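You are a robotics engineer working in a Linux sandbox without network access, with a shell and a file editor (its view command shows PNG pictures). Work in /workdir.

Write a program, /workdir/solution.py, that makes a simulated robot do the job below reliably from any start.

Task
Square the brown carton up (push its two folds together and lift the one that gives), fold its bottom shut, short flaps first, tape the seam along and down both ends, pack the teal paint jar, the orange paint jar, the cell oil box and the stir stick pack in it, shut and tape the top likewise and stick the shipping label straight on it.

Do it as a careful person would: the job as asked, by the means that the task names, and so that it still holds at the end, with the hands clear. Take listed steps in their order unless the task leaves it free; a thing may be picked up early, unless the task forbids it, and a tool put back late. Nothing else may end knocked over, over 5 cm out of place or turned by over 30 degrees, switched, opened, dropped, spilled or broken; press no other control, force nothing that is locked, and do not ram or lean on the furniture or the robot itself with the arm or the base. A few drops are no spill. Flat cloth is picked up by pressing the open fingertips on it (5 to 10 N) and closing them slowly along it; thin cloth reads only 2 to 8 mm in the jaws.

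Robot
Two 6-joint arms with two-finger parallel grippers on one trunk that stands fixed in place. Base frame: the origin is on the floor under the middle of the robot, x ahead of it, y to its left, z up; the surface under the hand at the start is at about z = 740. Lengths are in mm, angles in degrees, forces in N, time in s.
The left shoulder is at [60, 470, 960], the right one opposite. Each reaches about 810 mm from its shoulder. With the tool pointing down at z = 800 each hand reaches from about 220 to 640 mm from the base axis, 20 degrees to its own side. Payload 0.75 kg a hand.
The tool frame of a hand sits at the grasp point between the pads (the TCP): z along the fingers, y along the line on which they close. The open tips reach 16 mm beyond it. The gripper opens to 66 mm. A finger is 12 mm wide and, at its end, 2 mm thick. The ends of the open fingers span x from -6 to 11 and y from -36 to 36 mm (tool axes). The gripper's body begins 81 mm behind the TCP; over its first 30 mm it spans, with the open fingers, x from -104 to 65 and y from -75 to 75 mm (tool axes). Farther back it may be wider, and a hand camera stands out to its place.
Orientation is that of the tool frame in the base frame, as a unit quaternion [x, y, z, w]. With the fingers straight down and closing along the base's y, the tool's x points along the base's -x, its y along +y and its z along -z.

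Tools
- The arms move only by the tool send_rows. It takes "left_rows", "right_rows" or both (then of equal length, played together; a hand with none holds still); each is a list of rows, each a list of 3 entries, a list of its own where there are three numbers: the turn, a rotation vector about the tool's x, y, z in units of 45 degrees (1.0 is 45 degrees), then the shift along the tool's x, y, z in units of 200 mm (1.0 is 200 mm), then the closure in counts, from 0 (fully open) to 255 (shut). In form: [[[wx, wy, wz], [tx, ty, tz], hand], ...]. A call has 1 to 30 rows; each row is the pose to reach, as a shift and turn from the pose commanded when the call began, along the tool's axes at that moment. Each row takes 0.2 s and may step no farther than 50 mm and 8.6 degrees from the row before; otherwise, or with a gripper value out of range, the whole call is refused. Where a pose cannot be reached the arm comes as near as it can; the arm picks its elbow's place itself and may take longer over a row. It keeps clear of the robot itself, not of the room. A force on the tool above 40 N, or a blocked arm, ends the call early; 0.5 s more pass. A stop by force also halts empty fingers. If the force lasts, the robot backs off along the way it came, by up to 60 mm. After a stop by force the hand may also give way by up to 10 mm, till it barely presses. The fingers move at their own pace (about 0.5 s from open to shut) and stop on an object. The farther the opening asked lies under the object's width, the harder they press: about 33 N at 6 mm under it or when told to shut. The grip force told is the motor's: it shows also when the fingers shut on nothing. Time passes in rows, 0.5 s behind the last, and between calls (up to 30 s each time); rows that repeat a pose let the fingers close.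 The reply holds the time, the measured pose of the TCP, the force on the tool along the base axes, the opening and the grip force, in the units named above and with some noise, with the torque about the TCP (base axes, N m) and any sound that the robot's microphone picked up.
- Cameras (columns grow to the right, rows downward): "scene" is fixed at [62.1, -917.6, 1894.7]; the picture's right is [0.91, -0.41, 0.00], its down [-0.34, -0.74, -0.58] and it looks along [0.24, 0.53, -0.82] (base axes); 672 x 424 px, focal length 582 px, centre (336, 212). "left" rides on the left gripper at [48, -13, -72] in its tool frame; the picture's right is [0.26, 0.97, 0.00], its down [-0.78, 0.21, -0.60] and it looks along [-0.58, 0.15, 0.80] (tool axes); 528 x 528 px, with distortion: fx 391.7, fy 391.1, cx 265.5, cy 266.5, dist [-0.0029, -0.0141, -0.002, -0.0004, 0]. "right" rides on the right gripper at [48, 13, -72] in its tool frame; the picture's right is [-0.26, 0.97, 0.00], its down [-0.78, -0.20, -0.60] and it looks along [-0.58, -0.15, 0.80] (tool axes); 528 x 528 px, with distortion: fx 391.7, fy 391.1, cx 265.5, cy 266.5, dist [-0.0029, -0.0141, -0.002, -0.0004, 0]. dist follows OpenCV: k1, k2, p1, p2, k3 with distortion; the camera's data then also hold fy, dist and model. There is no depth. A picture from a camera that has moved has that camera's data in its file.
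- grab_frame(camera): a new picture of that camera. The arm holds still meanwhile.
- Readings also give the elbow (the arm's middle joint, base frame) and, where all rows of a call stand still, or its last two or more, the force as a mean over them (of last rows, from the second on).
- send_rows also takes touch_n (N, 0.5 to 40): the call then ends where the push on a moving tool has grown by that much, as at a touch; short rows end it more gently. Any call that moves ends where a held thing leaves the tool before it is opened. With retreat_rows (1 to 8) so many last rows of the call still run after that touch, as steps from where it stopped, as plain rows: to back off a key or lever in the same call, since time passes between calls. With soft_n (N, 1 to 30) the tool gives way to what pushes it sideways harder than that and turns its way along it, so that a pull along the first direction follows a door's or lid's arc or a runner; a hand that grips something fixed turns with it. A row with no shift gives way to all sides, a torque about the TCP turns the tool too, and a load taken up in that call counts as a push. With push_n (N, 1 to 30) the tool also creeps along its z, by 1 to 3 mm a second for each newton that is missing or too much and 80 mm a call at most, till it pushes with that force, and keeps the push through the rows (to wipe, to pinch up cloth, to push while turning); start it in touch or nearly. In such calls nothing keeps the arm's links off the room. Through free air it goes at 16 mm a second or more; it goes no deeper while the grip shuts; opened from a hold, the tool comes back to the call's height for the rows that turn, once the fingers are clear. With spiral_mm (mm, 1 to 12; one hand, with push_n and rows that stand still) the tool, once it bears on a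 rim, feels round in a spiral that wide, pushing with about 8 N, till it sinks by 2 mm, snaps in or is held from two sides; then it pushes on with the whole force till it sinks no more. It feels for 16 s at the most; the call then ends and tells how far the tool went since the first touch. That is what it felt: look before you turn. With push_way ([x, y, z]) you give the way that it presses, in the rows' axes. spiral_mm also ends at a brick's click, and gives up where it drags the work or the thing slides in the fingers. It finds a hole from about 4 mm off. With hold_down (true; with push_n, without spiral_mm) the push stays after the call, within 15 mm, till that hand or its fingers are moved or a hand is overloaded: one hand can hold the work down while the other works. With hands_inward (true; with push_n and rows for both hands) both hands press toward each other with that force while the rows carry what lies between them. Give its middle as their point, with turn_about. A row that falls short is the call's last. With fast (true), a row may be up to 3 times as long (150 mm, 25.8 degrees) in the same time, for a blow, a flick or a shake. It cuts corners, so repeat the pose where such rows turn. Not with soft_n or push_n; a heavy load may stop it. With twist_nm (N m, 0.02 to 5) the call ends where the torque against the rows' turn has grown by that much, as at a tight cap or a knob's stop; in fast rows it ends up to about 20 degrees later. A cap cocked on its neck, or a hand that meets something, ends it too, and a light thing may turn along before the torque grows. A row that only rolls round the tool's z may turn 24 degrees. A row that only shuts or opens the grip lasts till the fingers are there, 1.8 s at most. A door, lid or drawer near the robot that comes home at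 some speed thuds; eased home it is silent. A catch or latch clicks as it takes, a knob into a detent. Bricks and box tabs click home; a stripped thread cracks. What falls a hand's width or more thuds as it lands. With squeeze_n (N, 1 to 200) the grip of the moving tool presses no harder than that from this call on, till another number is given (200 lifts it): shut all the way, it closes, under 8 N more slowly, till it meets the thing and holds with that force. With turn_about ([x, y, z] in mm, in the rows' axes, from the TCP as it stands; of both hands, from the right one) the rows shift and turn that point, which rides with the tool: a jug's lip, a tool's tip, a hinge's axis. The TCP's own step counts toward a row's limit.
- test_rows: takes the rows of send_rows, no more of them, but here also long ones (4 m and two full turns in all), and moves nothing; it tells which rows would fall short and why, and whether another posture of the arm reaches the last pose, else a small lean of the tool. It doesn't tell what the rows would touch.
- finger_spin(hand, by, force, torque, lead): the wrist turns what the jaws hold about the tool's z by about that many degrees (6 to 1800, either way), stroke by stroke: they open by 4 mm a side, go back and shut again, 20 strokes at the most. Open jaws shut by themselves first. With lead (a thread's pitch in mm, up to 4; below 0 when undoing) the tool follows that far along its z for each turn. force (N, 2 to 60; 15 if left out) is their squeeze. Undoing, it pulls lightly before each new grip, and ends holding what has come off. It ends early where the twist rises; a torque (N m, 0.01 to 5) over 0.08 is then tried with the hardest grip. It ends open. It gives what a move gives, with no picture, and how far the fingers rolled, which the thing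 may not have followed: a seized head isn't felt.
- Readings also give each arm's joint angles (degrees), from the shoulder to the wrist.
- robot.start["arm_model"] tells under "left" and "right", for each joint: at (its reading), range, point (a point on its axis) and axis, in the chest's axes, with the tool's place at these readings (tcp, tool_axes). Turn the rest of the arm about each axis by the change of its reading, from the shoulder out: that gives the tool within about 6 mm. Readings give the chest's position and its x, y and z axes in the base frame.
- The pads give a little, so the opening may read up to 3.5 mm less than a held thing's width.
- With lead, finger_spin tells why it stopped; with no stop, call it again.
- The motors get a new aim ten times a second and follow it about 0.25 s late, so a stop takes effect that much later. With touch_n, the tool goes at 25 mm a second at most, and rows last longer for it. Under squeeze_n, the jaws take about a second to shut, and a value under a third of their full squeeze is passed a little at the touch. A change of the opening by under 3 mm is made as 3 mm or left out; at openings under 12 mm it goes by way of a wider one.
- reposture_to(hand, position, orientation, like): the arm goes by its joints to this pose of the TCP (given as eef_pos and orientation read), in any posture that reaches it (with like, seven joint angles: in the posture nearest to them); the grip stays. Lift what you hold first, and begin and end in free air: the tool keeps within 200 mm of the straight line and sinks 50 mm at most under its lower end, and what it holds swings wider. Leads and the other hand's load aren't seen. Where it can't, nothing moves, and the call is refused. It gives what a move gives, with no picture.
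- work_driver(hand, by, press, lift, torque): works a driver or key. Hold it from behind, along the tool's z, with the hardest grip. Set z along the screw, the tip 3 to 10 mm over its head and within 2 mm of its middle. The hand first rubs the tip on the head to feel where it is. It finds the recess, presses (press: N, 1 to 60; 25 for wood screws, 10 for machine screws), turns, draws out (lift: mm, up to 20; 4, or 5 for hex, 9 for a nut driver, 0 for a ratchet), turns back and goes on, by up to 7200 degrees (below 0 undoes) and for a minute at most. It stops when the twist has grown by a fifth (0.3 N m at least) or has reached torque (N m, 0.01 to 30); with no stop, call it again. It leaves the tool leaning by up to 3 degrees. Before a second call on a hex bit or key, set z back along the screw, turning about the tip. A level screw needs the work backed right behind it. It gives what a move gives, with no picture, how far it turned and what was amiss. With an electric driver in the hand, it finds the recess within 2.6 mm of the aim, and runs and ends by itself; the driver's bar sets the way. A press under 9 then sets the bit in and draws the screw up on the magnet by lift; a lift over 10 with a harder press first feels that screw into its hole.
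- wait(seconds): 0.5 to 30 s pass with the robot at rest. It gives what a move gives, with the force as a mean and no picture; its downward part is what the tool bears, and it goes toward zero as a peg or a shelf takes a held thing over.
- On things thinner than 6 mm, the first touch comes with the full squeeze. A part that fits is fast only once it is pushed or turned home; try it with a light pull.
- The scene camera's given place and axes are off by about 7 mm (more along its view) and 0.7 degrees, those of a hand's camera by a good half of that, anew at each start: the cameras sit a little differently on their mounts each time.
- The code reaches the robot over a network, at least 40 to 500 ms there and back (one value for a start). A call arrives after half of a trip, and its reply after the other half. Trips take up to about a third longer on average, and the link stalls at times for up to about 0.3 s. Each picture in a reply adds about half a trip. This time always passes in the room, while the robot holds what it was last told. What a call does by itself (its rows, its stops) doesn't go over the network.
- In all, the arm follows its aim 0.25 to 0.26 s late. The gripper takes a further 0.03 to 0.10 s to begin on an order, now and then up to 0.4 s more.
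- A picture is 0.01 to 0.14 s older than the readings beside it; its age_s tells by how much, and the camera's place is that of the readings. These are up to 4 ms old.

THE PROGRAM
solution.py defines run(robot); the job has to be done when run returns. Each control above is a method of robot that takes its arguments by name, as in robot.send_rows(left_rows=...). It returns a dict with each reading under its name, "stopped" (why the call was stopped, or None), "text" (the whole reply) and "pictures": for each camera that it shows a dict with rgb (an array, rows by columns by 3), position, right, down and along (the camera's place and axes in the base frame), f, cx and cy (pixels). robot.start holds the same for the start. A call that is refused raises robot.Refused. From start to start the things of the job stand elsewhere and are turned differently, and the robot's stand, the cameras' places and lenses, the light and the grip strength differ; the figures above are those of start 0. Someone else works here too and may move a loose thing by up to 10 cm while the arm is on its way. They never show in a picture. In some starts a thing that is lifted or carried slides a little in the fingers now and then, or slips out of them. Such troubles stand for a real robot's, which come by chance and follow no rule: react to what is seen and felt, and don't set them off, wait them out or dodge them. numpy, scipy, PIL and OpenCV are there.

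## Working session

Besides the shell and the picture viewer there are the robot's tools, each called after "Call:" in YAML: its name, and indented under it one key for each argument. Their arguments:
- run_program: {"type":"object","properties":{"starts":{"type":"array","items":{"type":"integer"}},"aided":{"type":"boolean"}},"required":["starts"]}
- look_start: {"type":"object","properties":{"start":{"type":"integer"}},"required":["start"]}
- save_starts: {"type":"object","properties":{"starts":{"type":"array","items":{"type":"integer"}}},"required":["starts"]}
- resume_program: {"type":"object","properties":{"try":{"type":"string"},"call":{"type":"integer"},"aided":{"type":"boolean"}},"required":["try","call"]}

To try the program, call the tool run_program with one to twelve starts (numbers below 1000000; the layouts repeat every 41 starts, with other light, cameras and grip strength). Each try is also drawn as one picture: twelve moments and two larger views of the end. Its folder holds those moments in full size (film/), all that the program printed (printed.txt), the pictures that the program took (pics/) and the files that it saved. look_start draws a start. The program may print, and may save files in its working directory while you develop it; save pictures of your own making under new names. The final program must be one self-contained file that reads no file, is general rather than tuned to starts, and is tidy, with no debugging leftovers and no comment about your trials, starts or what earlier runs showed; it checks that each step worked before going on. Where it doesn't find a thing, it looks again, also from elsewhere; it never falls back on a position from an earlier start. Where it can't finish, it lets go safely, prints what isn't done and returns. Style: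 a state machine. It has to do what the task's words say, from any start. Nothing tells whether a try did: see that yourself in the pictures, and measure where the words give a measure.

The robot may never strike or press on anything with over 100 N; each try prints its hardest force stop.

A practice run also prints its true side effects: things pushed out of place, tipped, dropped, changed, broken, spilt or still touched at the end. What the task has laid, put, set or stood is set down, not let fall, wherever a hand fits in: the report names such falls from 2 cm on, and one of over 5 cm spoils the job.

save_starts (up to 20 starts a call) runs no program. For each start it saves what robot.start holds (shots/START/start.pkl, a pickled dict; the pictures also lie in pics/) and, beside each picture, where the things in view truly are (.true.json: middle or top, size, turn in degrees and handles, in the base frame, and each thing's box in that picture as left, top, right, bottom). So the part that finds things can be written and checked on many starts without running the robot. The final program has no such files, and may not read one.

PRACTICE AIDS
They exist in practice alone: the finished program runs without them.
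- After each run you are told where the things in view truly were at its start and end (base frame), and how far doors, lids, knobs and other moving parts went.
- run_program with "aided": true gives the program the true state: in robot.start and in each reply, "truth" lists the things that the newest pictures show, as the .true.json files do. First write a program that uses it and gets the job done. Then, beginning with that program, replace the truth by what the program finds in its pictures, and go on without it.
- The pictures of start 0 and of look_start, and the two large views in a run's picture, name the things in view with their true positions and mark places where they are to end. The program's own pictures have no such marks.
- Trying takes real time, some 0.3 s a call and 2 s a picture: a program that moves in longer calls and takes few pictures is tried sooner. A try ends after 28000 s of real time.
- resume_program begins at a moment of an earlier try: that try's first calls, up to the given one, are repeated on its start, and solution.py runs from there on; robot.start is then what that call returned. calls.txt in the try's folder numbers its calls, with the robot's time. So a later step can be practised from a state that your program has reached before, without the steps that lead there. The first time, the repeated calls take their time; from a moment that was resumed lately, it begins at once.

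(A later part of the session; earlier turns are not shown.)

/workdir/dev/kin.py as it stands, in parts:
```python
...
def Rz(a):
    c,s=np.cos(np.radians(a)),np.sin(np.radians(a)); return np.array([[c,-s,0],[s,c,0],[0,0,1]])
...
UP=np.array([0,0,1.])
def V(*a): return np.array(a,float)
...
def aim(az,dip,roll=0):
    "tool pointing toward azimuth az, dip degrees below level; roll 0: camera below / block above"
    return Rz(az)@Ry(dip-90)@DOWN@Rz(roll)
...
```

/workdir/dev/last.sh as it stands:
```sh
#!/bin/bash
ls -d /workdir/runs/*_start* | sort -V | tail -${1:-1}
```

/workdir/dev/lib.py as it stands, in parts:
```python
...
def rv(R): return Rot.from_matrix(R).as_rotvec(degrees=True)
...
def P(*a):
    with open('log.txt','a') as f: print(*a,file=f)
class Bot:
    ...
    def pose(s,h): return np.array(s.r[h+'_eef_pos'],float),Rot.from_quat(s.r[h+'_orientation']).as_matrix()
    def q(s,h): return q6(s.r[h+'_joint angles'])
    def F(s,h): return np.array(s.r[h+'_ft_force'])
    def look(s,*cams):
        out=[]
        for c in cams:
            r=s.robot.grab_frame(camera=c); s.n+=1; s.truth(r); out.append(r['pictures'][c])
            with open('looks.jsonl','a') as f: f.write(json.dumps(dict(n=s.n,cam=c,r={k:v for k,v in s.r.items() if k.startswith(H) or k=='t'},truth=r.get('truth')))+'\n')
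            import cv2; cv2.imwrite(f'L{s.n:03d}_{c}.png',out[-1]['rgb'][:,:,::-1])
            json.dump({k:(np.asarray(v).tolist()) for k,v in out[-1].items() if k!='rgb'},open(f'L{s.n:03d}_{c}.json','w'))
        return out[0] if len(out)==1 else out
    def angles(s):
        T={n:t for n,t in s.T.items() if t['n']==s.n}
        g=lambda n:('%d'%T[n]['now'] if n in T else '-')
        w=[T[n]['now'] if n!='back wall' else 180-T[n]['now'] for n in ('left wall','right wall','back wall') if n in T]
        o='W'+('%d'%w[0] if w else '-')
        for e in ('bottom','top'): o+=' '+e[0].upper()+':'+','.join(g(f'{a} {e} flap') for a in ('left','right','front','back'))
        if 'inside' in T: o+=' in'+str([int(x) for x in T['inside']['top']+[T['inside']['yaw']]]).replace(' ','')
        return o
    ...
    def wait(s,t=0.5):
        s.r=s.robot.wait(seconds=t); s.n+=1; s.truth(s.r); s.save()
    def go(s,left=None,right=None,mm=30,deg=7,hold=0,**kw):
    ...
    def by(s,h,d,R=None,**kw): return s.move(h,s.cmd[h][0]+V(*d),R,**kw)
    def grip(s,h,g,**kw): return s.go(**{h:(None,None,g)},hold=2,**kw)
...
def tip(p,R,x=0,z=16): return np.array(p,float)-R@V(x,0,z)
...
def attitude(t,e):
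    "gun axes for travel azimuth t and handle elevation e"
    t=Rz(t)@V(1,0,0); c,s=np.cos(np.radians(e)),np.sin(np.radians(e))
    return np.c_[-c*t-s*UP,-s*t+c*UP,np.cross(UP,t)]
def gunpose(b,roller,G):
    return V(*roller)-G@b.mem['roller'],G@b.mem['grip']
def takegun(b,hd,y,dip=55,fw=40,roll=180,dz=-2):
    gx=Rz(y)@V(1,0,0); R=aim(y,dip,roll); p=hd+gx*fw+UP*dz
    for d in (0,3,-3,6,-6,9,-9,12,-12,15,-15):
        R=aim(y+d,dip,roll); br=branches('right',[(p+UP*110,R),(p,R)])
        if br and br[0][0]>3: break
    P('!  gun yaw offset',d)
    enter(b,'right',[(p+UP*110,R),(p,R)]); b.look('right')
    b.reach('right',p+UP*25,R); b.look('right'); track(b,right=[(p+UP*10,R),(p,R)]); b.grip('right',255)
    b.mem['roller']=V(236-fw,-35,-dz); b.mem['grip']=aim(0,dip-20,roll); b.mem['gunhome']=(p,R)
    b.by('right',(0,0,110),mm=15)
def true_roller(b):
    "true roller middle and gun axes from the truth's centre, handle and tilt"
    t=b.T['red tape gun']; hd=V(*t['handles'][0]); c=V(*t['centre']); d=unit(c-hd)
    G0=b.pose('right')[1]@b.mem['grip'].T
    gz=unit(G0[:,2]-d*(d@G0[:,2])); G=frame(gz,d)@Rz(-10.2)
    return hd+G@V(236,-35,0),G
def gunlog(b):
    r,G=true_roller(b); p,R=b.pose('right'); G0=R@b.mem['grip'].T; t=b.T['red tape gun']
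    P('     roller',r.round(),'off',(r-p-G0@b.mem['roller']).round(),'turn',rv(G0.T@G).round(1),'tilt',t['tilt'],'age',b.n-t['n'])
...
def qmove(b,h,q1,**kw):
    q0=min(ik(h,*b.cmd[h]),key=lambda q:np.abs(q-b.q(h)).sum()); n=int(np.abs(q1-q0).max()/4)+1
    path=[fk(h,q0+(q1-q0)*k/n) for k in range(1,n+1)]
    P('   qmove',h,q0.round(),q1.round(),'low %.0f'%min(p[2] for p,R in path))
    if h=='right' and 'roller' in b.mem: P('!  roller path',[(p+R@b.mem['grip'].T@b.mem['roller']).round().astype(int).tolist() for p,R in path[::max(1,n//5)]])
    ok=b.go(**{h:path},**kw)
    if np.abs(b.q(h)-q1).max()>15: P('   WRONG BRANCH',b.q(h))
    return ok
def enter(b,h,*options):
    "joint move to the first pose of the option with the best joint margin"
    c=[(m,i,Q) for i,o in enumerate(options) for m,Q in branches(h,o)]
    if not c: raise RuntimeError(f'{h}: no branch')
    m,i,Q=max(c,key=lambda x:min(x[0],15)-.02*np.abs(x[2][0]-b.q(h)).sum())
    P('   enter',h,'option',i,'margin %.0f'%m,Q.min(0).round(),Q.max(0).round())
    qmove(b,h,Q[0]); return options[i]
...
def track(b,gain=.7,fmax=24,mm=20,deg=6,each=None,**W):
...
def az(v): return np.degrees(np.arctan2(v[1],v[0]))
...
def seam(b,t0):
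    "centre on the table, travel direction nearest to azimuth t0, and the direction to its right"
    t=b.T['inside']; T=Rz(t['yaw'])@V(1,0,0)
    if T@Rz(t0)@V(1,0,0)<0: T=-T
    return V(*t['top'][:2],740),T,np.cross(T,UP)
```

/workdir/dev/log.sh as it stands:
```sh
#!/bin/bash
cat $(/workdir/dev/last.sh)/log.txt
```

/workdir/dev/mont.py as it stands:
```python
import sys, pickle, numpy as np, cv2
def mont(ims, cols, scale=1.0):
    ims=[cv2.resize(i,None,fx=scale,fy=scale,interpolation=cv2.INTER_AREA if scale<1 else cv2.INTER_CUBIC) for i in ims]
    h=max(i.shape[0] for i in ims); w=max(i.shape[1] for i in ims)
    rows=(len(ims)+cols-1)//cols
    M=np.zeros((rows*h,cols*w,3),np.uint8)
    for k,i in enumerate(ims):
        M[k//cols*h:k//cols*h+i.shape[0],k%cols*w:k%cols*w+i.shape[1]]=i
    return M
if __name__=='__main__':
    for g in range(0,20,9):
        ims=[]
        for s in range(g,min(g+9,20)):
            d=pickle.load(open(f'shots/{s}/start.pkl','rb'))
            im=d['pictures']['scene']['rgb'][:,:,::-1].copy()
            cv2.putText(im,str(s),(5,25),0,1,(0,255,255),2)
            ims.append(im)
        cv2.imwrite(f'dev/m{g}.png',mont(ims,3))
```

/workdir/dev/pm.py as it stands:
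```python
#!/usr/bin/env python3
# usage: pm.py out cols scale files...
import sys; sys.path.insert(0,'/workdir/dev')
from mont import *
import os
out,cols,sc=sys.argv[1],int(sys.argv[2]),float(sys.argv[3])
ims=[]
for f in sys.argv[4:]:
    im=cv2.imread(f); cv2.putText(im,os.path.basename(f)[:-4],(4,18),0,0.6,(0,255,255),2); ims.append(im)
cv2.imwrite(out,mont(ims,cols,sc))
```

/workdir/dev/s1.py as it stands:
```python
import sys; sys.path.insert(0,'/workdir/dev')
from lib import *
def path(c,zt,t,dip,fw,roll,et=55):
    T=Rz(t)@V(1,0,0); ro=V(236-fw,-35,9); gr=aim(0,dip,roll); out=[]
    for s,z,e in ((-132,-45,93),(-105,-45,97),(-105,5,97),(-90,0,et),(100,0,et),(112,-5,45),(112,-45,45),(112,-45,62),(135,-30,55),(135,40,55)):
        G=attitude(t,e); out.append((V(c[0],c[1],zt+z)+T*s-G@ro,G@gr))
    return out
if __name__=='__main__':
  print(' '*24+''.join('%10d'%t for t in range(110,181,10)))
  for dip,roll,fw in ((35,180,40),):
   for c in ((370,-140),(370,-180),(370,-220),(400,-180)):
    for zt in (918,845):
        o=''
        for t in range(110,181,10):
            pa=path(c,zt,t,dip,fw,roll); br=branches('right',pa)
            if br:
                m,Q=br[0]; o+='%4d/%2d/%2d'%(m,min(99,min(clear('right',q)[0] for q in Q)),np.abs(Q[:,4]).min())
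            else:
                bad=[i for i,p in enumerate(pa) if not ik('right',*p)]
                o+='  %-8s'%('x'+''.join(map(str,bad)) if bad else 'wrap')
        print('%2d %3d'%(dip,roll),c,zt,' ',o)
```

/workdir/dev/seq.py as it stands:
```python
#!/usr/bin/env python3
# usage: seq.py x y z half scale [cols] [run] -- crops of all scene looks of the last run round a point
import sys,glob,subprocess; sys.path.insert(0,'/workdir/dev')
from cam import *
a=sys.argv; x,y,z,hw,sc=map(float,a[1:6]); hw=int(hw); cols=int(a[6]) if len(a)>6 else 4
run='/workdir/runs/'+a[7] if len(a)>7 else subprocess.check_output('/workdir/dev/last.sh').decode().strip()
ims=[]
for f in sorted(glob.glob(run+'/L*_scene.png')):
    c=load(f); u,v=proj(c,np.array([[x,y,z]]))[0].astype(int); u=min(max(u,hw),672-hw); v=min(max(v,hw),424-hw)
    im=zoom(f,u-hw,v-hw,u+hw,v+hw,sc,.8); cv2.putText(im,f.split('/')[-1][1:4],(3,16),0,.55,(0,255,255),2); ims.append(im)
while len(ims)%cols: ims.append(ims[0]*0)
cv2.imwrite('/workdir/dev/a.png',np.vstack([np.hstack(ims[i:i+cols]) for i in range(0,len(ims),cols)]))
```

View /workdir/dev/a.png

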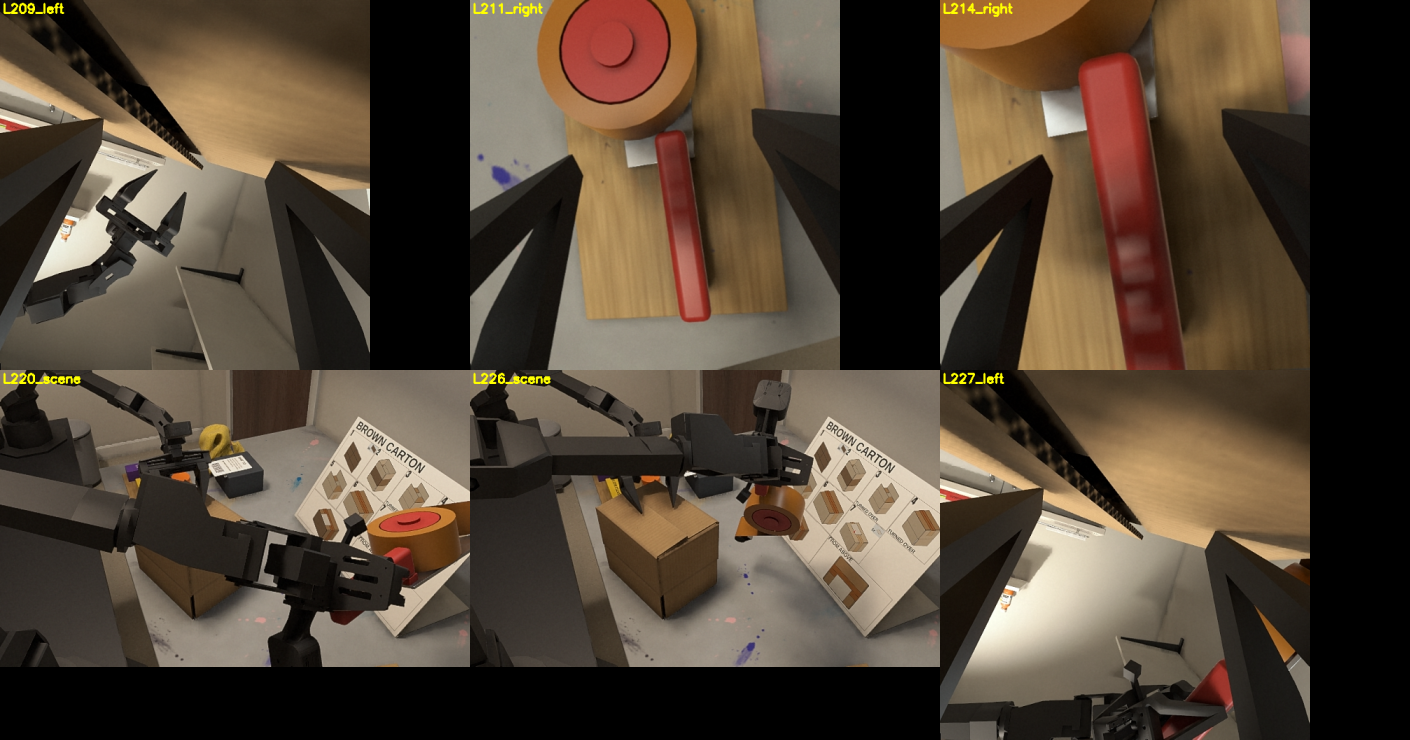

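```bash
cd /workdir
python3 - <<'E'
s=open('/workdir/dev/lib.py').read()
s=s.replace("b.mem['grip']=aim(0,dip,roll);","b.mem['grip']=aim(0,dip-20,roll);")
open('/workdir/dev/lib.py','w').write(s)
s=open('/workdir/dev/s1.py').read()
s=s.replace("((35,0,30),(45,0,40),(0,180,10),(0,0,10))","((35,180,40),)").replace("range(135,226,15)","range(110,181,10)").replace("((370,-130),(370,-200),(370,-275))","((370,-140),(370,-180),(370,-220),(400,-180))")
open('/workdir/dev/s1.py','w').write(s)
E
python3 dev/s1.py
cat > solution.py <<'E'
import sys; sys.path.insert(0,'/workdir/dev')
from lib import *
def run(robot):
    b=Bot(robot); X=V(1,0,0); Y=V(0,1,0)
    c,T,N=seam(b,110); W=V(365,-180,740)
    Z=lambda t,z:(c+UP*(178+16+z),aim(t-90,90))
    enter(b,'right',[Z(az(T),90),Z(az(T),20),Z(170,20)])
    track(b,right=[Z(az(T),z) for z in (60,40,28)])
    track(b,right=[Z(t,28) for t in range(120,200,7)],each=lambda i:az(seam(b,140)[1])>137)
    b.by('right',(0,0,90),mm=10)
    enter(b,'right',[(V(400,-560,960),aim(-12,70,90))]); b.look('scene','right'); c,T,N=seam(b,140); P(c,az(T))
    if abs(az(T)-140)>25: c,T=W,Rz(140)@X
    R=aim(az(T)+180-50,36); L=lambda z:(tip(c+T*10+UP*(178+z),R),R)
    enter(b,'left',[L(90),L(0)])
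    track(b,left=[L(z) for z in (60,45,35,25,15,5,0,-5,-8)],fmax=22)
    b.look('scene','left')
    takegun(b,V(358,-578,777),-12)
    qmove(b,'right',b.q('right')+V(0,-12,-25,0,15,-np.sign(b.q('right')[5])*30)); b.look('scene'); gunlog(b)
    S=c-T*110+UP*178; G=lambda e: attitude(az(T),e)
    pre=gunpose(b,S-T*35-UP*45,G(93))
    enter(b,'right',[(pre[0]-N*60+UP*70,pre[1]),pre,gunpose(b,S+UP*12,G(95)),gunpose(b,S+T*30+UP*12,G(55)),gunpose(b,S+T*225+UP*12,G(50)),gunpose(b,S+T*225-UP*45,G(40))])
    b.look('scene'); gunlog(b)
E
python3 dev/dry.py 050_start7 194
```

```text
                               110       120       130       140       150       160       170       180
35 180 (370, -140) 918     x45689    x569      25/99/53  37/99/52  46/99/47  41/99/41  24/99/36  x02     
35 180 (370, -140) 845     x5689     16/99/36  31/99/40  42/99/39  51/99/35  44/99/29  37/99/23  26/99/21
35 180 (370, -180) 918     x5689     19/99/50  31/99/54  40/99/50  48/99/45  40/99/39  30/99/35  x2      
35 180 (370, -180) 845     x9        28/99/37  39/99/40  49/99/37  53/99/32  47/99/26  40/99/21  29/99/21
35 180 (370, -220) 918     11/99/49  26/99/52  35/99/52  42/99/48  46/99/43  39/99/37  30/99/36  18/99/38
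35 180 (370, -220) 845     26/99/35  35/99/39  44/99/38  51/99/35  53/99/30  44/99/24  33/99/21  23/99/24
35 180 (400, -180) 918     x5689     19/99/51  34/99/53  43/99/49  45/99/43  35/99/38  x2        x012    
35 180 (400, -180) 845     x59       27/99/38  39/99/40  49/99/36  48/99/31  41/99/24  33/99/21  11/99/21
DRY OK
   enter right option 0 margin 39 [ 44.  12.  82.  -0.  74. -36.] [44. 14. 92.  0. 87. 24.]
   qmove right [ 43.  12.  78.  -0.  91. -97.] [44. 12. 82. -0. 87. 24.] low 1024
   enter right option 0 margin 55 [-16. -10. 123.   2.  47.  86.] [-16. -10. 123.   2.  47.  86.]
   qmove right [ 44.  12.  77.   0.  92. -63.] [-16. -10. 123.   2.  47.  86.] low 960
   enter left option 0 margin 22 [ 58.  45.  44.  36.  37. -61.] [ 58.  48.  55.  47.  48. -46.]
   qmove left [ 61.   1. 100.  -5.  37.   8.] [ 58.  45.  44.  36.  48. -46.] low 1017
!  gun yaw offset 3
   enter right option 0 margin 22 [-24.  -5. 140.  40.   8.  14.] [-24.  19. 144. 153.  18. 128.]
   qmove right [-16. -10. 123.   2.  47.  86.] [-24.  -5. 140.  40.  13. 128.] low 885
   qmove right [-24.  -5. 140.  40.  13. 128.] [-24. -17. 115.  40.  28.  98.] low 910
!  roller path [[599, -644, 857], [620, -636, 896], [638, -627, 936], [652, -617, 977], [663, -605, 1018], [671, -592, 1060], [675, -579, 1101], [676, -564, 1141]]
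   enter right option 0 margin 42 [ 10. -10.  80. -59.  53. -46.] [ 96.  20. 103.  27.  84.  43.]
   qmove right [-24. -17. 115.  40.  28.  98.] [ 10.  -5.  88.  25.  72. -42.] low 1121
!  roller path [[677, -541, 1138], [652, -401, 1100], [587, -304, 1049], [509, -263, 999], [447, -268, 962], [420, -294, 943]]
```

```bash
cd /workdir; sed -i 's/>137/>146/; s/range(120,200,7)/range(120,205,7)/; s/Rz(140)@X/Rz(150)@X/; s/abs(az(T)-140)/abs(az(T)-150)/' solution.py; python3 dev/dry.py 050_start7 194 | head -1
```

```text
DRY OK
```

Call:
resume_program:
  try: "050_start7"
  call: 194
  aided: true

```text
start 7: the program ran to its end; ended at 427 s after 41 calls; force stops 0; side effects: kit box back bottom is still touched; kit gun is still touched; picture: runs/051_start7/film.png
truly, at the start (base frame, mm): brown carton middle [393.0, -88.0, 742.0], turned -87.0 degrees; teal paint jar middle [440.0, 258.0, 769.0], turned -91.0 degrees; brown carton inside top [349.0, -90.0, 818.0], turned -87.0 degrees; orange paint jar middle [438.0, 158.0, 769.0], turned -91.0 degrees; cell oil box middle [341.0, 275.0, 766.0], turned -91.0 degrees; stir stick pack middle [339.0, 172.0, 761.0], turned -91.0 degrees; shipping label middle [576.0, 122.0, 815.0], turned -91.0 degrees; order board middle [384.0, 209.0, 744.0], turned -91.0 degrees; brown carton left bottom flap middle [307.0, -62.0, 748.0], turned to 0.0 degrees (shut 90.0, open 0.0); brown carton front bottom flap middle [305.0, -92.0, 742.0], turned to 0.0 degrees (shut 90.0, open 0.0); brown carton left wall middle [392.0, -58.0, 748.0], turned to 2.0 degrees (shut 90.0, open 0.0); brown carton back bottom flap middle [312.0, -242.0, 751.0], turned to 0.0 degrees (shut 90.0, open 0.0); brown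 carton back wall middle [401.0, -238.0, 751.0], turned to 178.0 degrees (shut 90.0, open 0.0); brown carton left top flap middle [477.0, -53.0, 748.0], turned to 0.0 degrees (shut 90.0, open 0.0); brown carton front top flap middle [482.0, -83.0, 742.0], turned to 0.0 degrees (shut 90.0, open 0.0); brown carton right bottom flap middle [318.0, -272.0, 744.0], turned to -0.0 degrees (shut 90.0, open 0.0)
truly, at the end (base frame, mm): brown carton middle [321.0, -244.0, 866.0], turned -31.0 degrees; teal paint jar middle [440.0, 258.0, 769.0], turned -91.0 degrees; brown carton inside top [361.0, -179.0, 911.0], turned -31.0 degrees; orange paint jar middle [439.0, 158.0, 769.0], turned -91.0 degrees; cell oil box middle [341.0, 275.0, 766.0], turned -91.0 degrees; stir stick pack middle [339.0, 172.0, 761.0], turned -91.0 degrees; shipping label middle [576.0, 122.0, 815.0], turned -91.0 degrees; brown carton back bottom flap middle [382.0, -146.0, 917.0], turned to 90.3 degrees (shut 90.0, open 0.0); brown carton left bottom flap middle [303.0, -143.0, 913.0], turned to 90.0 degrees (shut 90.0, open 0.0); brown carton front bottom flap middle [337.0, -218.0, 940.0], turned to 52.3 degrees (shut 90.0, open 0.0); brown carton right bottom flap middle [420.0, -214.0, 913.0], turned to 90.0 degrees (shut 90.0, open 0.0); brown carton back wall middle [402.0, -113.0, 866.0], turned to 90.3 degrees (shut 90.0, open 0.0); red tape gun middle [499.0, -344.0, 1064.0], turned 109.0 degrees; brown carton left wall middle [270.0, -123.0, 866.0], turned to 89.7 degrees (shut 90.0, open 0.0); brown carton right wall middle [453.0, -234.0, 866.0], turned to 89.7 degrees (shut 90.0, open 0.0); brown carton left top flap middle [270.0, -123.0, 782.0], turned to -1.3 degrees (shut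 90.0, open 0.0)
truly, parts that move: brown carton left bottom flap turns from 90 (shut) to 0 (open) degrees: 0 at the start, 0 to 90 on the way, 90 at the end; brown carton front bottom flap turns from 90 (shut) to 0 (open) degrees: 0 at the start, 0 to 90.3 on the way, 52.3 at the end; brown carton left wall turns from 90 (shut) to 0 (open) degrees: 2 at the start, 2 to 92.4 on the way, 89.7 at the end; brown carton back bottom flap turns from 90 (shut) to 0 (open) degrees: 0 at the start, 0 to 90.3 on the way, 90.3 at the end; brown carton back wall turns from 90 (shut) to 0 (open) degrees: 178 at the start, 87.6 to 178 on the way, 90.3 at the end; brown carton left top flap turns from 90 (shut) to 0 (open) degrees: 0 at the start, -1.3 to 0 on the way, -1.3 at the end; brown carton front top flap turns from 90 (shut) to 0 (open) degrees: 0 at the start, -0.3 to 1.3 on the way, 0.8 at the end; brown carton right bottom flap turns from 90 (shut) to 0 (open) degrees: -0 at the start, -0 to 90 on the way, 90 at the end
```

```bash
cd /workdir; dev/log.sh | cut -c1-120 | grep -v 'qmove\|enter\|roller path' | awk 'NR%2==0 || /roller/ || /^\[/'; R=$(dev/last.sh); python3 dev/pm.py dev/a.png 2 0.8 $(ls $R/L*scene.png | tail -3 | sed -n '1p;3p')
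```

```text
#195 r p[ 362 -178 1023] e[ 2  0 -2] F[7 7 3] g66 W89 B:87,87,52,50 T:-1,-,0,0 in[360,-178,911,-70] 
#197 r e[-1  0 -1] F[8 8 2] W89 B:87,87,52,50 T:-1,-,0,0 in[360,-178,911,-70] 
#199 r e[-2  1  8] F[2 2 4] W89 B:87,87,52,50 T:-1,-,0,0 in[360,-178,911,-70] 
#201 r e[ 0 -1  0] F[-4 -4  3] W89 B:87,87,53,50 T:-1,-,0,0 in[359,-181,911,-61] 
#203 r e[ 1 -2 -1] F[-6 -6  4] W89 B:87,87,53,50 T:-1,-,0,0 in[362,-181,911,-47] 
#205 r e[0 0 0] F[1 0 4] W89 B:87,87,53,49 T:-1,-,0,0 in[362,-179,911,-32] 
#207 r p[ 400 -559  956] e[ 0  1 -4] F[ 8 -1  0] g66 W89 B:87,87,52,49 T:-1,-,-,0 in[361,-179,911,-31] 
[ 361. -179.  740.] 149.0
#210 l p[ 349 -158 1014] e[-1  3 -3] F[-8 14 -2] g66 W89 B:87,87,52,49 T:-1,-,0,- 
#212 l e[2 0 2] F[-2  4  1] W89 B:87,87,52,49 T:-1,-,0,- 
#214 l e[1 0 6] F[1 0 6] W89 B:87,88,52,62 T:-1,0,0,- 
#216 l e[2 1 6] F[ 1 -2  7] W89 B:89,89,52,87 T:-1,0,0,- 
#218 l e[ 1 -1 13] F[-2  4 15] W89 B:90,90,52,90 T:-1,0,0,- 
!  gun yaw offset 3
#224 r p[ 399 -581  802] e[1 5 2] F[2 0 2] g66 W89 B:90,90,52,90 T:-1,-,0,- in[361,-179,911,-31] 
#227 r e[-3  1 -1] F[-3  2  5] W89 B:90,90,52,90 T:-1,-,0,- in[361,-179,911,-31] 
#229 r p[ 395 -588  774] e[-2  6 -2] F[-3  1  2] g22 W89 B:90,90,52,90 T:-1,-,0,- in[361,-179,911,-31] 
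#231 r p[ 483 -590 1083] e[ -1   0 -22] F[ 2  0 -8] g22 W89 B:90,90,52,90 T:-1,0,0,- in[361,-179,911,-31] 
     roller [ 690. -563. 1100.] off [10. -0. 10.] turn [-0.1  0.6 -0.5] tilt 30 age 0
#233 r p[ 507 -373 1127] e[-3 -5 -7] F[-8  0 -9] g22 W89 B:90,90,52,90 T:-1,0,0,- in[361,-179,911,-31] 
     roller [ 453. -311.  923.] off [  5.  -6. -15.] turn [-0.3  1.7  2.7] tilt 92 age 0
```

View /workdir/dev/a.png

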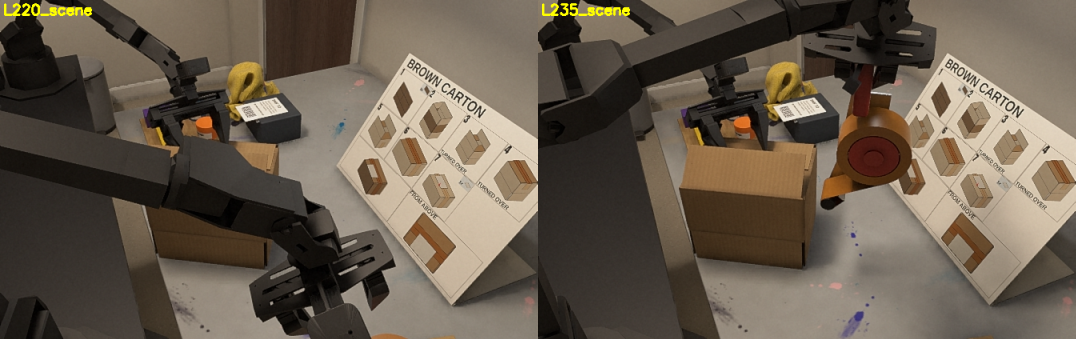

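```bash
cd /workdir
cat >> dev/lib.py <<'E'
def tapepose(b,S,T,s,z,e,lag,n=0):
    "hand pose for the roller at s along and z above the first corner S, gun elevation e, wrist wound on by lag"
    r=S+T*s+UP*z+np.cross(T,UP)*n-b.mem.get('off',0)
    return r-attitude(az(T),e)@b.mem['roller'],attitude(az(T),e+lag)@b.mem['grip']
def tapelog(b,S,T):
    r,G=true_roller(b); p,R=b.pose('right'); G0=R@b.mem['grip'].T; N=np.cross(T,UP); A=np.c_[T,N,UP]
    P('     #%d roller snz'%b.n,(A.T@(r-S)).round(),'e %.0f'%np.degrees(np.arctan2(-G[2,0],-G[:,0]@T)),'turn',rv(G0.T@G).round(1),'F',(A.T@b.F('right')).round(),'gap',b.r['right_finger_gap'],b.angles()[:17],b.angles().split('in')[-1])
E
cat > solution.py <<'E'
import sys; sys.path.insert(0,'/workdir/dev')
from lib import *
def run(robot):
    b=Bot(robot); X=V(1,0,0); Y=V(0,1,0)
    c,T,N=seam(b,150)
    R=aim(az(T)+180-50,36); L=lambda z,n,s=10:(tip(c+T*s+N*n+UP*(178+z),R),R)
    b.go(left=L(80,0)); b.go(left=L(70,-22))
    track(b,left=[L(z,n) for z,n in ((55,-22),(42,-20),(30,-16),(18,-10),(8,-5),(0,0),(-5,0),(-7,0))],fmax=24)
    b.verbose=False
    b.look('scene'); c,T,N=seam(b,150); S=c-T*108.75+UP*178.8
    K=lambda *a: tapepose(b,S,T,*a)
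    b.go(right=K(-40,-45,93,0)); track(b,right=[K(-30,-45,93,0)]*2); b.look('scene'); tapelog(b,S,T)
    r,G=true_roller(b); p,Rr=b.pose('right'); b.mem['off']=r-p-Rr@b.mem['grip'].T@b.mem['roller']; P(b.mem['off'])
    def run_(*keys):
        for k in keys: track(b,right=[K(*k)],fmax=35,mm=6,deg=2.5); b.look('scene'); tapelog(b,S,T)
    run_((-22,-45,93,0),(-12,-45,93,2),(-12,-45,93,7),(-12,-30,93,7),(-12,-15,93,7),(-12,-2,93,7),(-10,6,80,7),(-5,11,65,7),(5,12,50,7),(25,12,48,7),(45,12,48,7))
    b.wait(.5); b.look('left')
E
python3 dev/dry.py 051_start7 233
```

```text
DRY OK
```

Call:
resume_program:
  try: "051_start7"
  call: 233
  aided: true

```text
start 7: the program ran to its end; ended at 463 s after 39 calls; force stops 0; side effects: kit box back bottom is still touched; kit box front bottom is still touched; kit gun is still touched; picture: runs/052_start7/film.png
truly, at the start (base frame, mm): brown carton middle [393.0, -88.0, 742.0], turned -87.0 degrees; teal paint jar middle [440.0, 258.0, 769.0], turned -91.0 degrees; brown carton inside top [349.0, -90.0, 818.0], turned -87.0 degrees; orange paint jar middle [438.0, 158.0, 769.0], turned -91.0 degrees; cell oil box middle [341.0, 275.0, 766.0], turned -91.0 degrees; stir stick pack middle [339.0, 172.0, 761.0], turned -91.0 degrees; shipping label middle [576.0, 122.0, 815.0], turned -91.0 degrees; order board middle [384.0, 209.0, 744.0], turned -91.0 degrees; brown carton left bottom flap middle [307.0, -62.0, 748.0], turned to 0.0 degrees (shut 90.0, open 0.0); brown carton front bottom flap middle [305.0, -92.0, 742.0], turned to 0.0 degrees (shut 90.0, open 0.0); brown carton left wall middle [392.0, -58.0, 748.0], turned to 2.0 degrees (shut 90.0, open 0.0); brown carton back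 bottom flap middle [312.0, -242.0, 751.0], turned to 0.0 degrees (shut 90.0, open 0.0); brown carton back wall middle [401.0, -238.0, 751.0], turned to 178.0 degrees (shut 90.0, open 0.0); brown carton left top flap middle [477.0, -53.0, 748.0], turned to 0.0 degrees (shut 90.0, open 0.0); brown carton front top flap middle [482.0, -83.0, 742.0], turned to 0.0 degrees (shut 90.0, open 0.0); brown carton right bottom flap middle [318.0, -272.0, 744.0], turned to -0.0 degrees (shut 90.0, open 0.0)
truly, at the end (base frame, mm): brown carton middle [334.0, -215.0, 866.0], turned -30.0 degrees; teal paint jar middle [440.0, 258.0, 769.0], turned -91.0 degrees; brown carton inside top [372.0, -148.0, 911.0], turned -30.0 degrees; orange paint jar middle [439.0, 158.0, 769.0], turned -91.0 degrees; cell oil box middle [341.0, 275.0, 766.0], turned -91.0 degrees; stir stick pack middle [339.0, 172.0, 761.0], turned -91.0 degrees; shipping label middle [576.0, 122.0, 815.0], turned -91.0 degrees; brown carton front bottom flap middle [353.0, -182.0, 925.0], turned to 78.2 degrees (shut 90.0, open 0.0); brown carton back bottom flap middle [395.0, -116.0, 916.0], turned to 90.3 degrees (shut 90.0, open 0.0); brown carton left bottom flap middle [314.0, -116.0, 913.0], turned to 90.2 degrees (shut 90.0, open 0.0); brown carton right bottom flap middle [434.0, -182.0, 913.0], turned to 90.0 degrees (shut 90.0, open 0.0); red tape gun middle [391.0, -177.0, 1087.0], turned -31.0 degrees; brown carton left wall middle [281.0, -96.0, 866.0], turned to 88.5 degrees (shut 90.0, open 0.0); brown carton right wall middle [467.0, -202.0, 866.0], turned to 88.5 degrees (shut 90.0, open 0.0); brown carton front top flap middle [333.0, -217.0, 778.0], turned to -2.7 degrees (shut 90.0,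 open 0.0); brown carton left top flap middle [280.0, -96.0, 781.0], turned to -1.2 degrees (shut 90.0, open 0.0)
truly, parts that move: brown carton left bottom flap turns from 90 (shut) to 0 (open) degrees: 0 at the start, 0 to 90.2 on the way, 90.2 at the end; brown carton front bottom flap turns from 90 (shut) to 0 (open) degrees: 0 at the start, 0 to 78.2 on the way, 78.2 at the end; brown carton left wall turns from 90 (shut) to 0 (open) degrees: 2 at the start, 2 to 89.9 on the way, 88.5 at the end; brown carton back bottom flap turns from 90 (shut) to 0 (open) degrees: 0 at the start, 0 to 90.3 on the way, 90.3 at the end; brown carton back wall turns from 90 (shut) to 0 (open) degrees: 178 at the start, 90.1 to 178 on the way, 91.5 at the end; brown carton left top flap turns from 90 (shut) to 0 (open) degrees: 0 at the start, -1.3 to 0 on the way, -1.2 at the end; brown carton front top flap turns from 90 (shut) to 0 (open) degrees: 0 at the start, -3.5 to 0.9 on the way, -2.7 at the end; brown carton right bottom flap turns from 90 (shut) to 0 (open) degrees: -0 at the start, -0 to 90 on the way, 90 at the end
```

```bash
cd /workdir; dev/log.sh | cut -c1-150; python3 dev/seq.py 430 -220 950 65 2.0 5
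```

```text
resumed from /workdir/runs/051_start7/states.pkl 233 dist 0.8
#234 l p[ 350 -158  984] e[  0   3 -23] F[ 0 -2 -5] g66 W89 B:87,87,52,53 T:-1,-,0,0 in[358,-181,911,-31] 
#235 l p[ 336 -177  997] e[-3  3  0] F[-9 15 -2] g66 W89 B:87,87,52,53 T:-1,-,0,0 in[358,-181,911,-31] 
#236 l e[ 1 -3  5] F[-3  5  1] W89 B:87,87,52,53 T:-1,-,0,0 in[358,-181,911,-31] 
#237 l e[-2 -3  1] F[ 4 -8  4] W89 B:87,88,52,62 T:-1,-,0,1 in[361,-173,911,-31] 
#238 l e[-2 -2 -4] F[  6 -12   5] W88 B:88,89,56,76 T:-1,-,0,2 in[366,-162,911,-31] 
#239 l e[-3 -2  0] F[  7 -14   5] W88 B:89,89,64,81 T:-1,-,0,4 in[368,-156,911,-30] 
#240 l e[-4 -3  5] F[  6 -13   5] W88 B:89,89,72,85 T:-1,-,-1,5 in[370,-152,911,-30] 
#241 l e[-5 -3 10] F[  6 -12   8] W88 B:89,89,75,87 T:-1,-,-2,8 in[372,-148,911,-30] 
#242 l e[-4 -2 13] F[ 2 -9 11] W88 B:89,89,76,89 T:-1,-,-3,9 in[373,-147,911,-30] 
#243 l e[-4 -3 15] F[-9  8 15] W88 B:89,89,77,89 T:-1,-,-3,8 in[373,-148,911,-30] 
     #248 roller snz [-39.   1. -65.] e 90 turn [-0.5  2.5  2.7] F [-10.  11.  -0.] gap 21.8 W88 B:89,89,77,90 [372,-148,911,-30]
[  7.3  -2.8 -14.6]
     #250 roller snz [-23.  -0. -43.] e 91 turn [-0.5  2.4  2.1] F [-9.  9. -2.] gap 21.8 W88 B:89,89,77,90 [372,-148,911,-30]
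     #252 roller snz [-14.  -4. -44.] e 91 turn [-0.5  2.4  2.6] F [-11.  12.   1.] gap 21.8 W88 B:89,89,78,90 [372,-148,911,-30]
     #254 roller snz [-14.  -8. -38.] e 90 turn [-0.4  1.8  8. ] F [ 4. -8. -8.] gap 22.8 W88 B:89,89,78,90 [372,-148,911,-30]
    heard 255 rip
     #256 roller snz [-14.  -3. -31.] e 91 turn [-0.6  2.2  8.2] F [  3.  -6. -10.] gap 22.8 W88 B:89,89,78,90 [372,-148,911,-30]
    heard 257 rip
     #258 roller snz [-14.  -4. -16.] e 91 turn [-0.5  1.7  9. ] F [  1.  -9. -10.] gap 23.0 W88 B:89,89,78,90 [372,-148,911,-30]
     #260 roller snz [-7.  2.  3.] e 91 turn [-0.6  2.2  8.9] F [ 2. -8. -5.] gap 23.8 W88 B:89,89,78,90 [372,-148,911,-30]
     #262 roller snz [-6.  1.  3.] e 78 turn [-0.5  2.   9.1] F [-13.  10.   4.] gap 23.8 W88 B:90,90,78,90 [372,-148,911,-30]
     #264 roller snz [-5. -3. 11.] e 63 turn [-0.7  2.6  9.2] F [-11.  12.   0.] gap 23.8 W88 B:90,90,78,90 [372,-148,911,-30]
     #266 roller snz [29. -3. 24.] e 53 turn [ 0.3 -1.5  5.8] F [-5.  8.  5.] gap 22.8 W88 B:90,90,78,90 [373,-148,911,-30]
     #268 roller snz [24. -8. 26.] e 50 turn [-0.2  0.8  4.3] F [-9. -2. 11.] gap 22.2 W88 B:90,90,78,90 [373,-148,911,-30]
     #270 roller snz [ 19. -16.  29.] e 47 turn [-0.1  0.5  5.6] F [-18. -12.  14.] gap 22.8 W88 B:90,90,78,90 [372,-148,911,-30]
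```

View /workdir/dev/a.png

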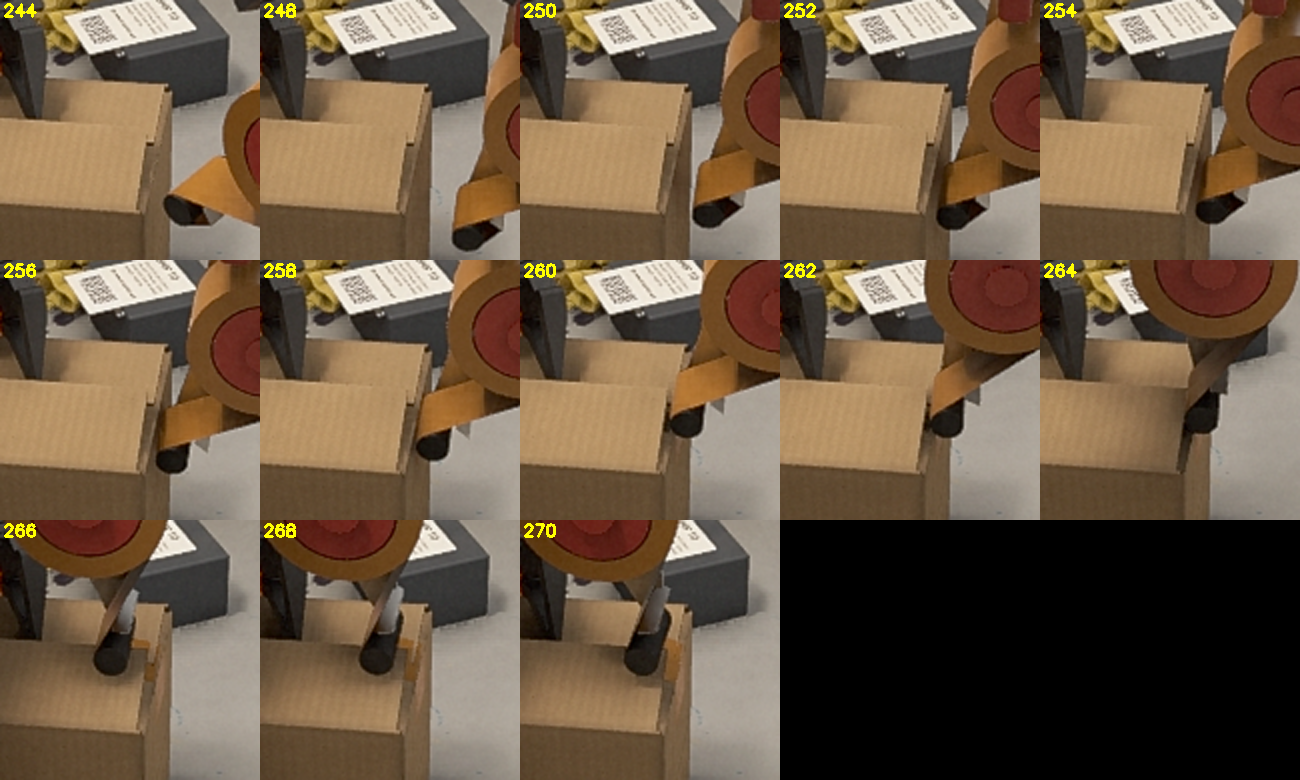

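```bash
cd /workdir
cat > solution.py <<'E'
import sys; sys.path.insert(0,'/workdir/dev')
from lib import *
def run(robot):
    b=Bot(robot); X=V(1,0,0); Y=V(0,1,0)
    c,T,N=seam(b,150)
    R=aim(az(T)+180-8,40); L=lambda z,n=0,s=45:(tip(c+T*s+N*n+UP*(178+z),R),R)
    b.by('left',(0,0,100),mm=15); b.go(left=L(85)); b.look('scene'); c,T,N=seam(b,150)
    track(b,left=[L(z) for z in (65,50,40,28,16,6,0,-4)],fmax=24)
    b.grip('left',140); track(b,left=[L(-4)])
    b.verbose=False
    b.look('scene','left'); c,T,N=seam(b,150); S=c-T*108.75+UP*178.8; Ln=217.5
    K=lambda *a: tapepose(b,S,T,*a)
    b.go(right=K(-40,-45,93,0)); track(b,right=[K(-30,-45,93,0)]*2); b.look('scene'); tapelog(b,S,T)
    r,G=true_roller(b); p,Rr=b.pose('right'); b.mem['off']=r-p-Rr@b.mem['grip'].T@b.mem['roller']; P(b.mem['off']); b.mem['S']=(S,T)
    def run_(*keys):
        for k in keys: track(b,right=[K(*k)],fmax=35,mm=6,deg=2.5); b.look('scene'); tapelog(b,S,T)
    run_((-16,-45,93,0),(-12,-45,93,7),(-12,-25,93,7),(-12,-5,93,7),(-10,7,85,7),(-4,11,75,7),(8,11,68,7),(30,11,65,7))
    b.verbose=True
    b.by('left',(0,0,40),mm=8); b.look('scene'); tapelog(b,S,T)
    R=aim(az(T)+180-70,36); b.go(left=(*L(60,52,0),255))
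    track(b,left=[L(z,52,0) for z in (30,10,0,-5,-8)],fmax=24); b.verbose=False
    run_((45,12,50,7),(70,12,48,7),(100,12,48,7))
    b.wait(.5)
E
python3 dev/dry.py 051_start7 233
```

```text
DRY OK
```

Call:
resume_program:
  try: "051_start7"
  call: 233
  aided: true

```text
start 7: the program ran to its end; ended at 477 s after 47 calls; force stops 0; side effects: kit box back bottom is still touched; kit gun is still touched; picture: runs/053_start7/film.png
truly, at the start (base frame, mm): brown carton middle [393.0, -88.0, 742.0], turned -87.0 degrees; teal paint jar middle [440.0, 258.0, 769.0], turned -91.0 degrees; brown carton inside top [349.0, -90.0, 818.0], turned -87.0 degrees; orange paint jar middle [438.0, 158.0, 769.0], turned -91.0 degrees; cell oil box middle [341.0, 275.0, 766.0], turned -91.0 degrees; stir stick pack middle [339.0, 172.0, 761.0], turned -91.0 degrees; shipping label middle [576.0, 122.0, 815.0], turned -91.0 degrees; order board middle [384.0, 209.0, 744.0], turned -91.0 degrees; brown carton left bottom flap middle [307.0, -62.0, 748.0], turned to 0.0 degrees (shut 90.0, open 0.0); brown carton front bottom flap middle [305.0, -92.0, 742.0], turned to 0.0 degrees (shut 90.0, open 0.0); brown carton left wall middle [392.0, -58.0, 748.0], turned to 2.0 degrees (shut 90.0, open 0.0); brown carton back bottom flap middle [312.0, -242.0, 751.0], turned to 0.0 degrees (shut 90.0, open 0.0); brown carton back wall middle [401.0, -238.0, 751.0], turned to 178.0 degrees (shut 90.0, open 0.0); brown carton left top flap middle [477.0, -53.0, 748.0], turned to 0.0 degrees (shut 90.0, open 0.0); brown carton front top flap middle [482.0, -83.0, 742.0], turned to 0.0 degrees (shut 90.0, open 0.0); brown carton right bottom flap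 middle [318.0, -272.0, 744.0], turned to -0.0 degrees (shut 90.0, open 0.0)
truly, at the end (base frame, mm): brown carton middle [231.0, -125.0, 916.0], turned -104.0 degrees; teal paint jar middle [440.0, 258.0, 769.0], turned -91.0 degrees; brown carton inside top [309.0, -154.0, 944.0], turned -104.0 degrees; cell oil box middle [341.0, 275.0, 766.0], turned -91.0 degrees; stir stick pack middle [339.0, 172.0, 761.0], turned -91.0 degrees; shipping label middle [576.0, 122.0, 815.0], turned -91.0 degrees; brown carton back bottom flap middle [370.0, -178.0, 972.0], turned to 28.7 degrees (shut 90.0, open 0.0); brown carton left bottom flap middle [326.0, -92.0, 971.0], turned to 86.7 degrees (shut 90.0, open 0.0); brown carton back wall middle [380.0, -151.0, 890.0], turned to 89.7 degrees (shut 90.0, open 0.0); red tape gun middle [301.0, -201.0, 1092.0], turned -40.0 degrees; brown carton front bottom flap middle [267.0, -157.0, 980.0], turned to 51.3 degrees (shut 90.0, open 0.0); brown carton left wall middle [329.0, -40.0, 938.0], turned to 90.3 degrees (shut 90.0, open 0.0); brown carton right bottom flap middle [294.0, -218.0, 926.0], turned to 87.4 degrees (shut 90.0, open 0.0); brown carton back top flap middle [369.0, -120.0, 808.0], turned to 3.0 degrees (shut 90.0, open 0.0); brown carton right wall middle [281.0, -236.0, 868.0], turned to 90.3 degrees (shut 90.0, open 0.0); brown carton left top flap middle [321.0, -9.0, 859.0], turned to -1.2 degrees (shut 90.0, open 0.0)
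truly, parts that move: brown carton left bottom flap turns from 90 (shut) to 0 (open) degrees: 0 at the start, 0 to 90 on the way, 86.7 at the end; brown carton front bottom flap turns from 90 (shut) to 0 (open) degrees: 0 at the start, 0 to 61.2 on the way, 51.3 at the end; brown carton left wall turns from 90 (shut) to 0 (open) degrees: 2 at the start, 2 to 92.4 on the way, 90.3 at the end; brown carton back bottom flap turns from 90 (shut) to 0 (open) degrees: 0 at the start, 0 to 90.3 on the way, 28.7 at the end; brown carton back wall turns from 90 (shut) to 0 (open) degrees: 178 at the start, 87.6 to 178 on the way, 89.7 at the end; brown carton left top flap turns from 90 (shut) to 0 (open) degrees: 0 at the start, -1.3 to 0 on the way, -1.2 at the end; brown carton front top flap turns from 90 (shut) to 0 (open) degrees: 0 at the start, -0.2 to 1.3 on the way, -0.1 at the end; brown carton right bottom flap turns from 90 (shut) to 0 (open) degrees: -0 at the start, -0 to 90 on the way, 87.4 at the end
```

```bash
cd /workdir; dev/log.sh | cut -c1-130; python3 dev/seq.py 400 -200 950 65 2.0 5
```

```text
resumed from /workdir/runs/051_start7/states.pkl 233 dist 0.8
#234 l p[ 347 -153  965] e[  1   3 -24] F[ 0 -2 -6] g66 W89 B:87,87,52,53 T:-1,0,0,- in[358,-181,911,-31] 
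#235 l p[ 311 -147 1012] e[-2  1 -1] F[-3 13 -1] g66 W89 B:87,87,52,53 T:-1,0,0,- in[358,-181,911,-31] 
#237 l e[4 0 8] F[ 1 -3  3] W89 B:87,87,52,53 T:-1,-,-,- in[358,-181,911,-31] 
#238 l e[2 1 4] F[ 1 -2  5] W89 B:87,87,53,53 T:-1,-,-,- in[357,-183,911,-30] 
#239 l e[1 2 2] F[ 2 -2  6] W89 B:88,87,61,53 T:-1,-,-,- in[354,-187,911,-29] 
#240 l e[-1 -1 -2] F[ 1 -1  4] W89 B:88,87,57,52 T:-1,-,-,- in[349,-192,911,-26] 
#241 l e[-2  0  2] F[ 0 -1  5] W89 B:87,87,52,52 T:-1,-,-,- in[344,-198,911,-24] 
#242 l e[-1 -1  7] F[ 1 -3  8] W89 B:87,87,52,51 T:-1,-,-,- in[343,-201,911,-24] 
#243 l e[-1 -1 13] F[-1  3 12] W89 B:87,87,52,51 T:-1,-,-,- in[343,-201,911,-24] 
#244 l e[ 0 -3 17] F[-2  4 18] W89 B:87,87,52,51 T:-1,-,-,- in[343,-202,911,-24] 
#245 l p[ 308 -154  943] e[ 2 -7 39] F[-3  1 22] g59 W89 B:87,87,51,48 T:-1,-,-,- in[341,-209,911,-28] 
#246 l e[-2 -4 18] F[-1 -7 30] W89 B:87,87,51,48 T:-1,-,-,- in[341,-209,911,-28] 
     #252 roller snz [-41.  -3. -63.] e 90 turn [-0.4  2.   2.6] F [-11.   8.  -2.] gap 21.8 W89 B:87,87,51,48 [341,-209,911,-28]
[  6.5  -5.3 -15.1]
     #254 roller snz [-15.   2. -43.] e 90 turn [-0.4  1.9  3. ] F [-9.  8. -1.] gap 21.8 W89 B:87,87,51,48 [341,-209,911,-28]
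     #256 roller snz [ -8. -10. -38.] e 92 turn [-0.4  1.7  4.8] F [ 4. -6. -8.] gap 22.0 W89 B:87,87,51,49 [336,-211,911,-30]
     #258 roller snz [ -6.  -3. -26.] e 92 turn [-0.5  2.   7. ] F [  4.  -7. -10.] gap 22.5 W87 B:88,88,51,49 [331,-208,911,-30]
    heard 259 rip
     #260 roller snz [-3.  2.  0.] e 92 turn [-0.4  1.8  7.6] F [ 3. -6. -7.] gap 22.8 W87 B:88,88,51,49 [331,-208,911,-30]
     #262 roller snz [3. 7. 5.] e 86 turn [-0.5  2.   8. ] F [-11.   6.   3.] gap 22.8 W87 B:88,88,51,49 [331,-208,911,-30]
     #264 roller snz [ 1.  0. 11.] e 74 turn [-0.5  2.1  7.7] F [-11.   8.   0.] gap 22.8 W88 B:88,88,51,49 [330,-211,911,-32]
     #266 roller snz [ 3. -3. 18.] e 68 turn [-0.5  2.1  7.3] F [-1.  2. -0.] gap 22.5 W88 B:87,86,51,25 [316,-218,911,-38]
     #268 roller snz [ 12. -18.  11.] e 62 turn [ 0.1 -0.5  8. ] F [-10.   6.  -0.] gap 23.2 W90 B:87,87,51,27 [303,-219,911,-46]
#269 l p[ 299 -152  958] e[-10 -11  31] F[ 0 -1 -6] g30 W92 B:88,88,51,32 T:-,0,0,- in[304,-211,914,-44] 
     #270 roller snz [19. -8. 12.] e 62 turn [-0.1  0.4  8.3] F [-6.  7.  0.] gap 23.0 W92 B:88,88,51,32 [304,-211,914,-44]
#271 l p[ 352 -161 1044] e[-16 -11  56] F[-12  15  -5] g2 W90 B:86,87,51,2 T:-,0,0,- in[277,-163,995,-101] 
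    heard 271 snap
#272 l e[ 9  4 26] F[ 8 -7 12] W90 B:86,87,51,4 T:-,0,0,- in[300,-154,944,-100] 
#273 l e[21  8 42] F[ 7 -2 25] W90 B:86,87,51,11 T:-,0,0,- in[314,-153,947,-101] 
     #275 roller snz [ 35. -32.  21.] e 48 turn [ 1.2 -5.   7.3] F [-11.   7.   1.] gap 23.0 W90 B:86,87,51,29 [325,-154,947,-100]
     #277 roller snz [ 45. -23.  46.] e 39 turn [ 1.8 -5.9 13.6] F [-14.   5.   3.] gap 26.5 W90 B:86,87,51,29 [319,-154,946,-102]
     #279 roller snz [ 57. -29.  53.] e 33 turn [ 2.4 -6.5 19.5] F [-16.  -3.  -2.] gap 32.2 W90 B:86,87,51,28 [310,-154,944,-104]
```

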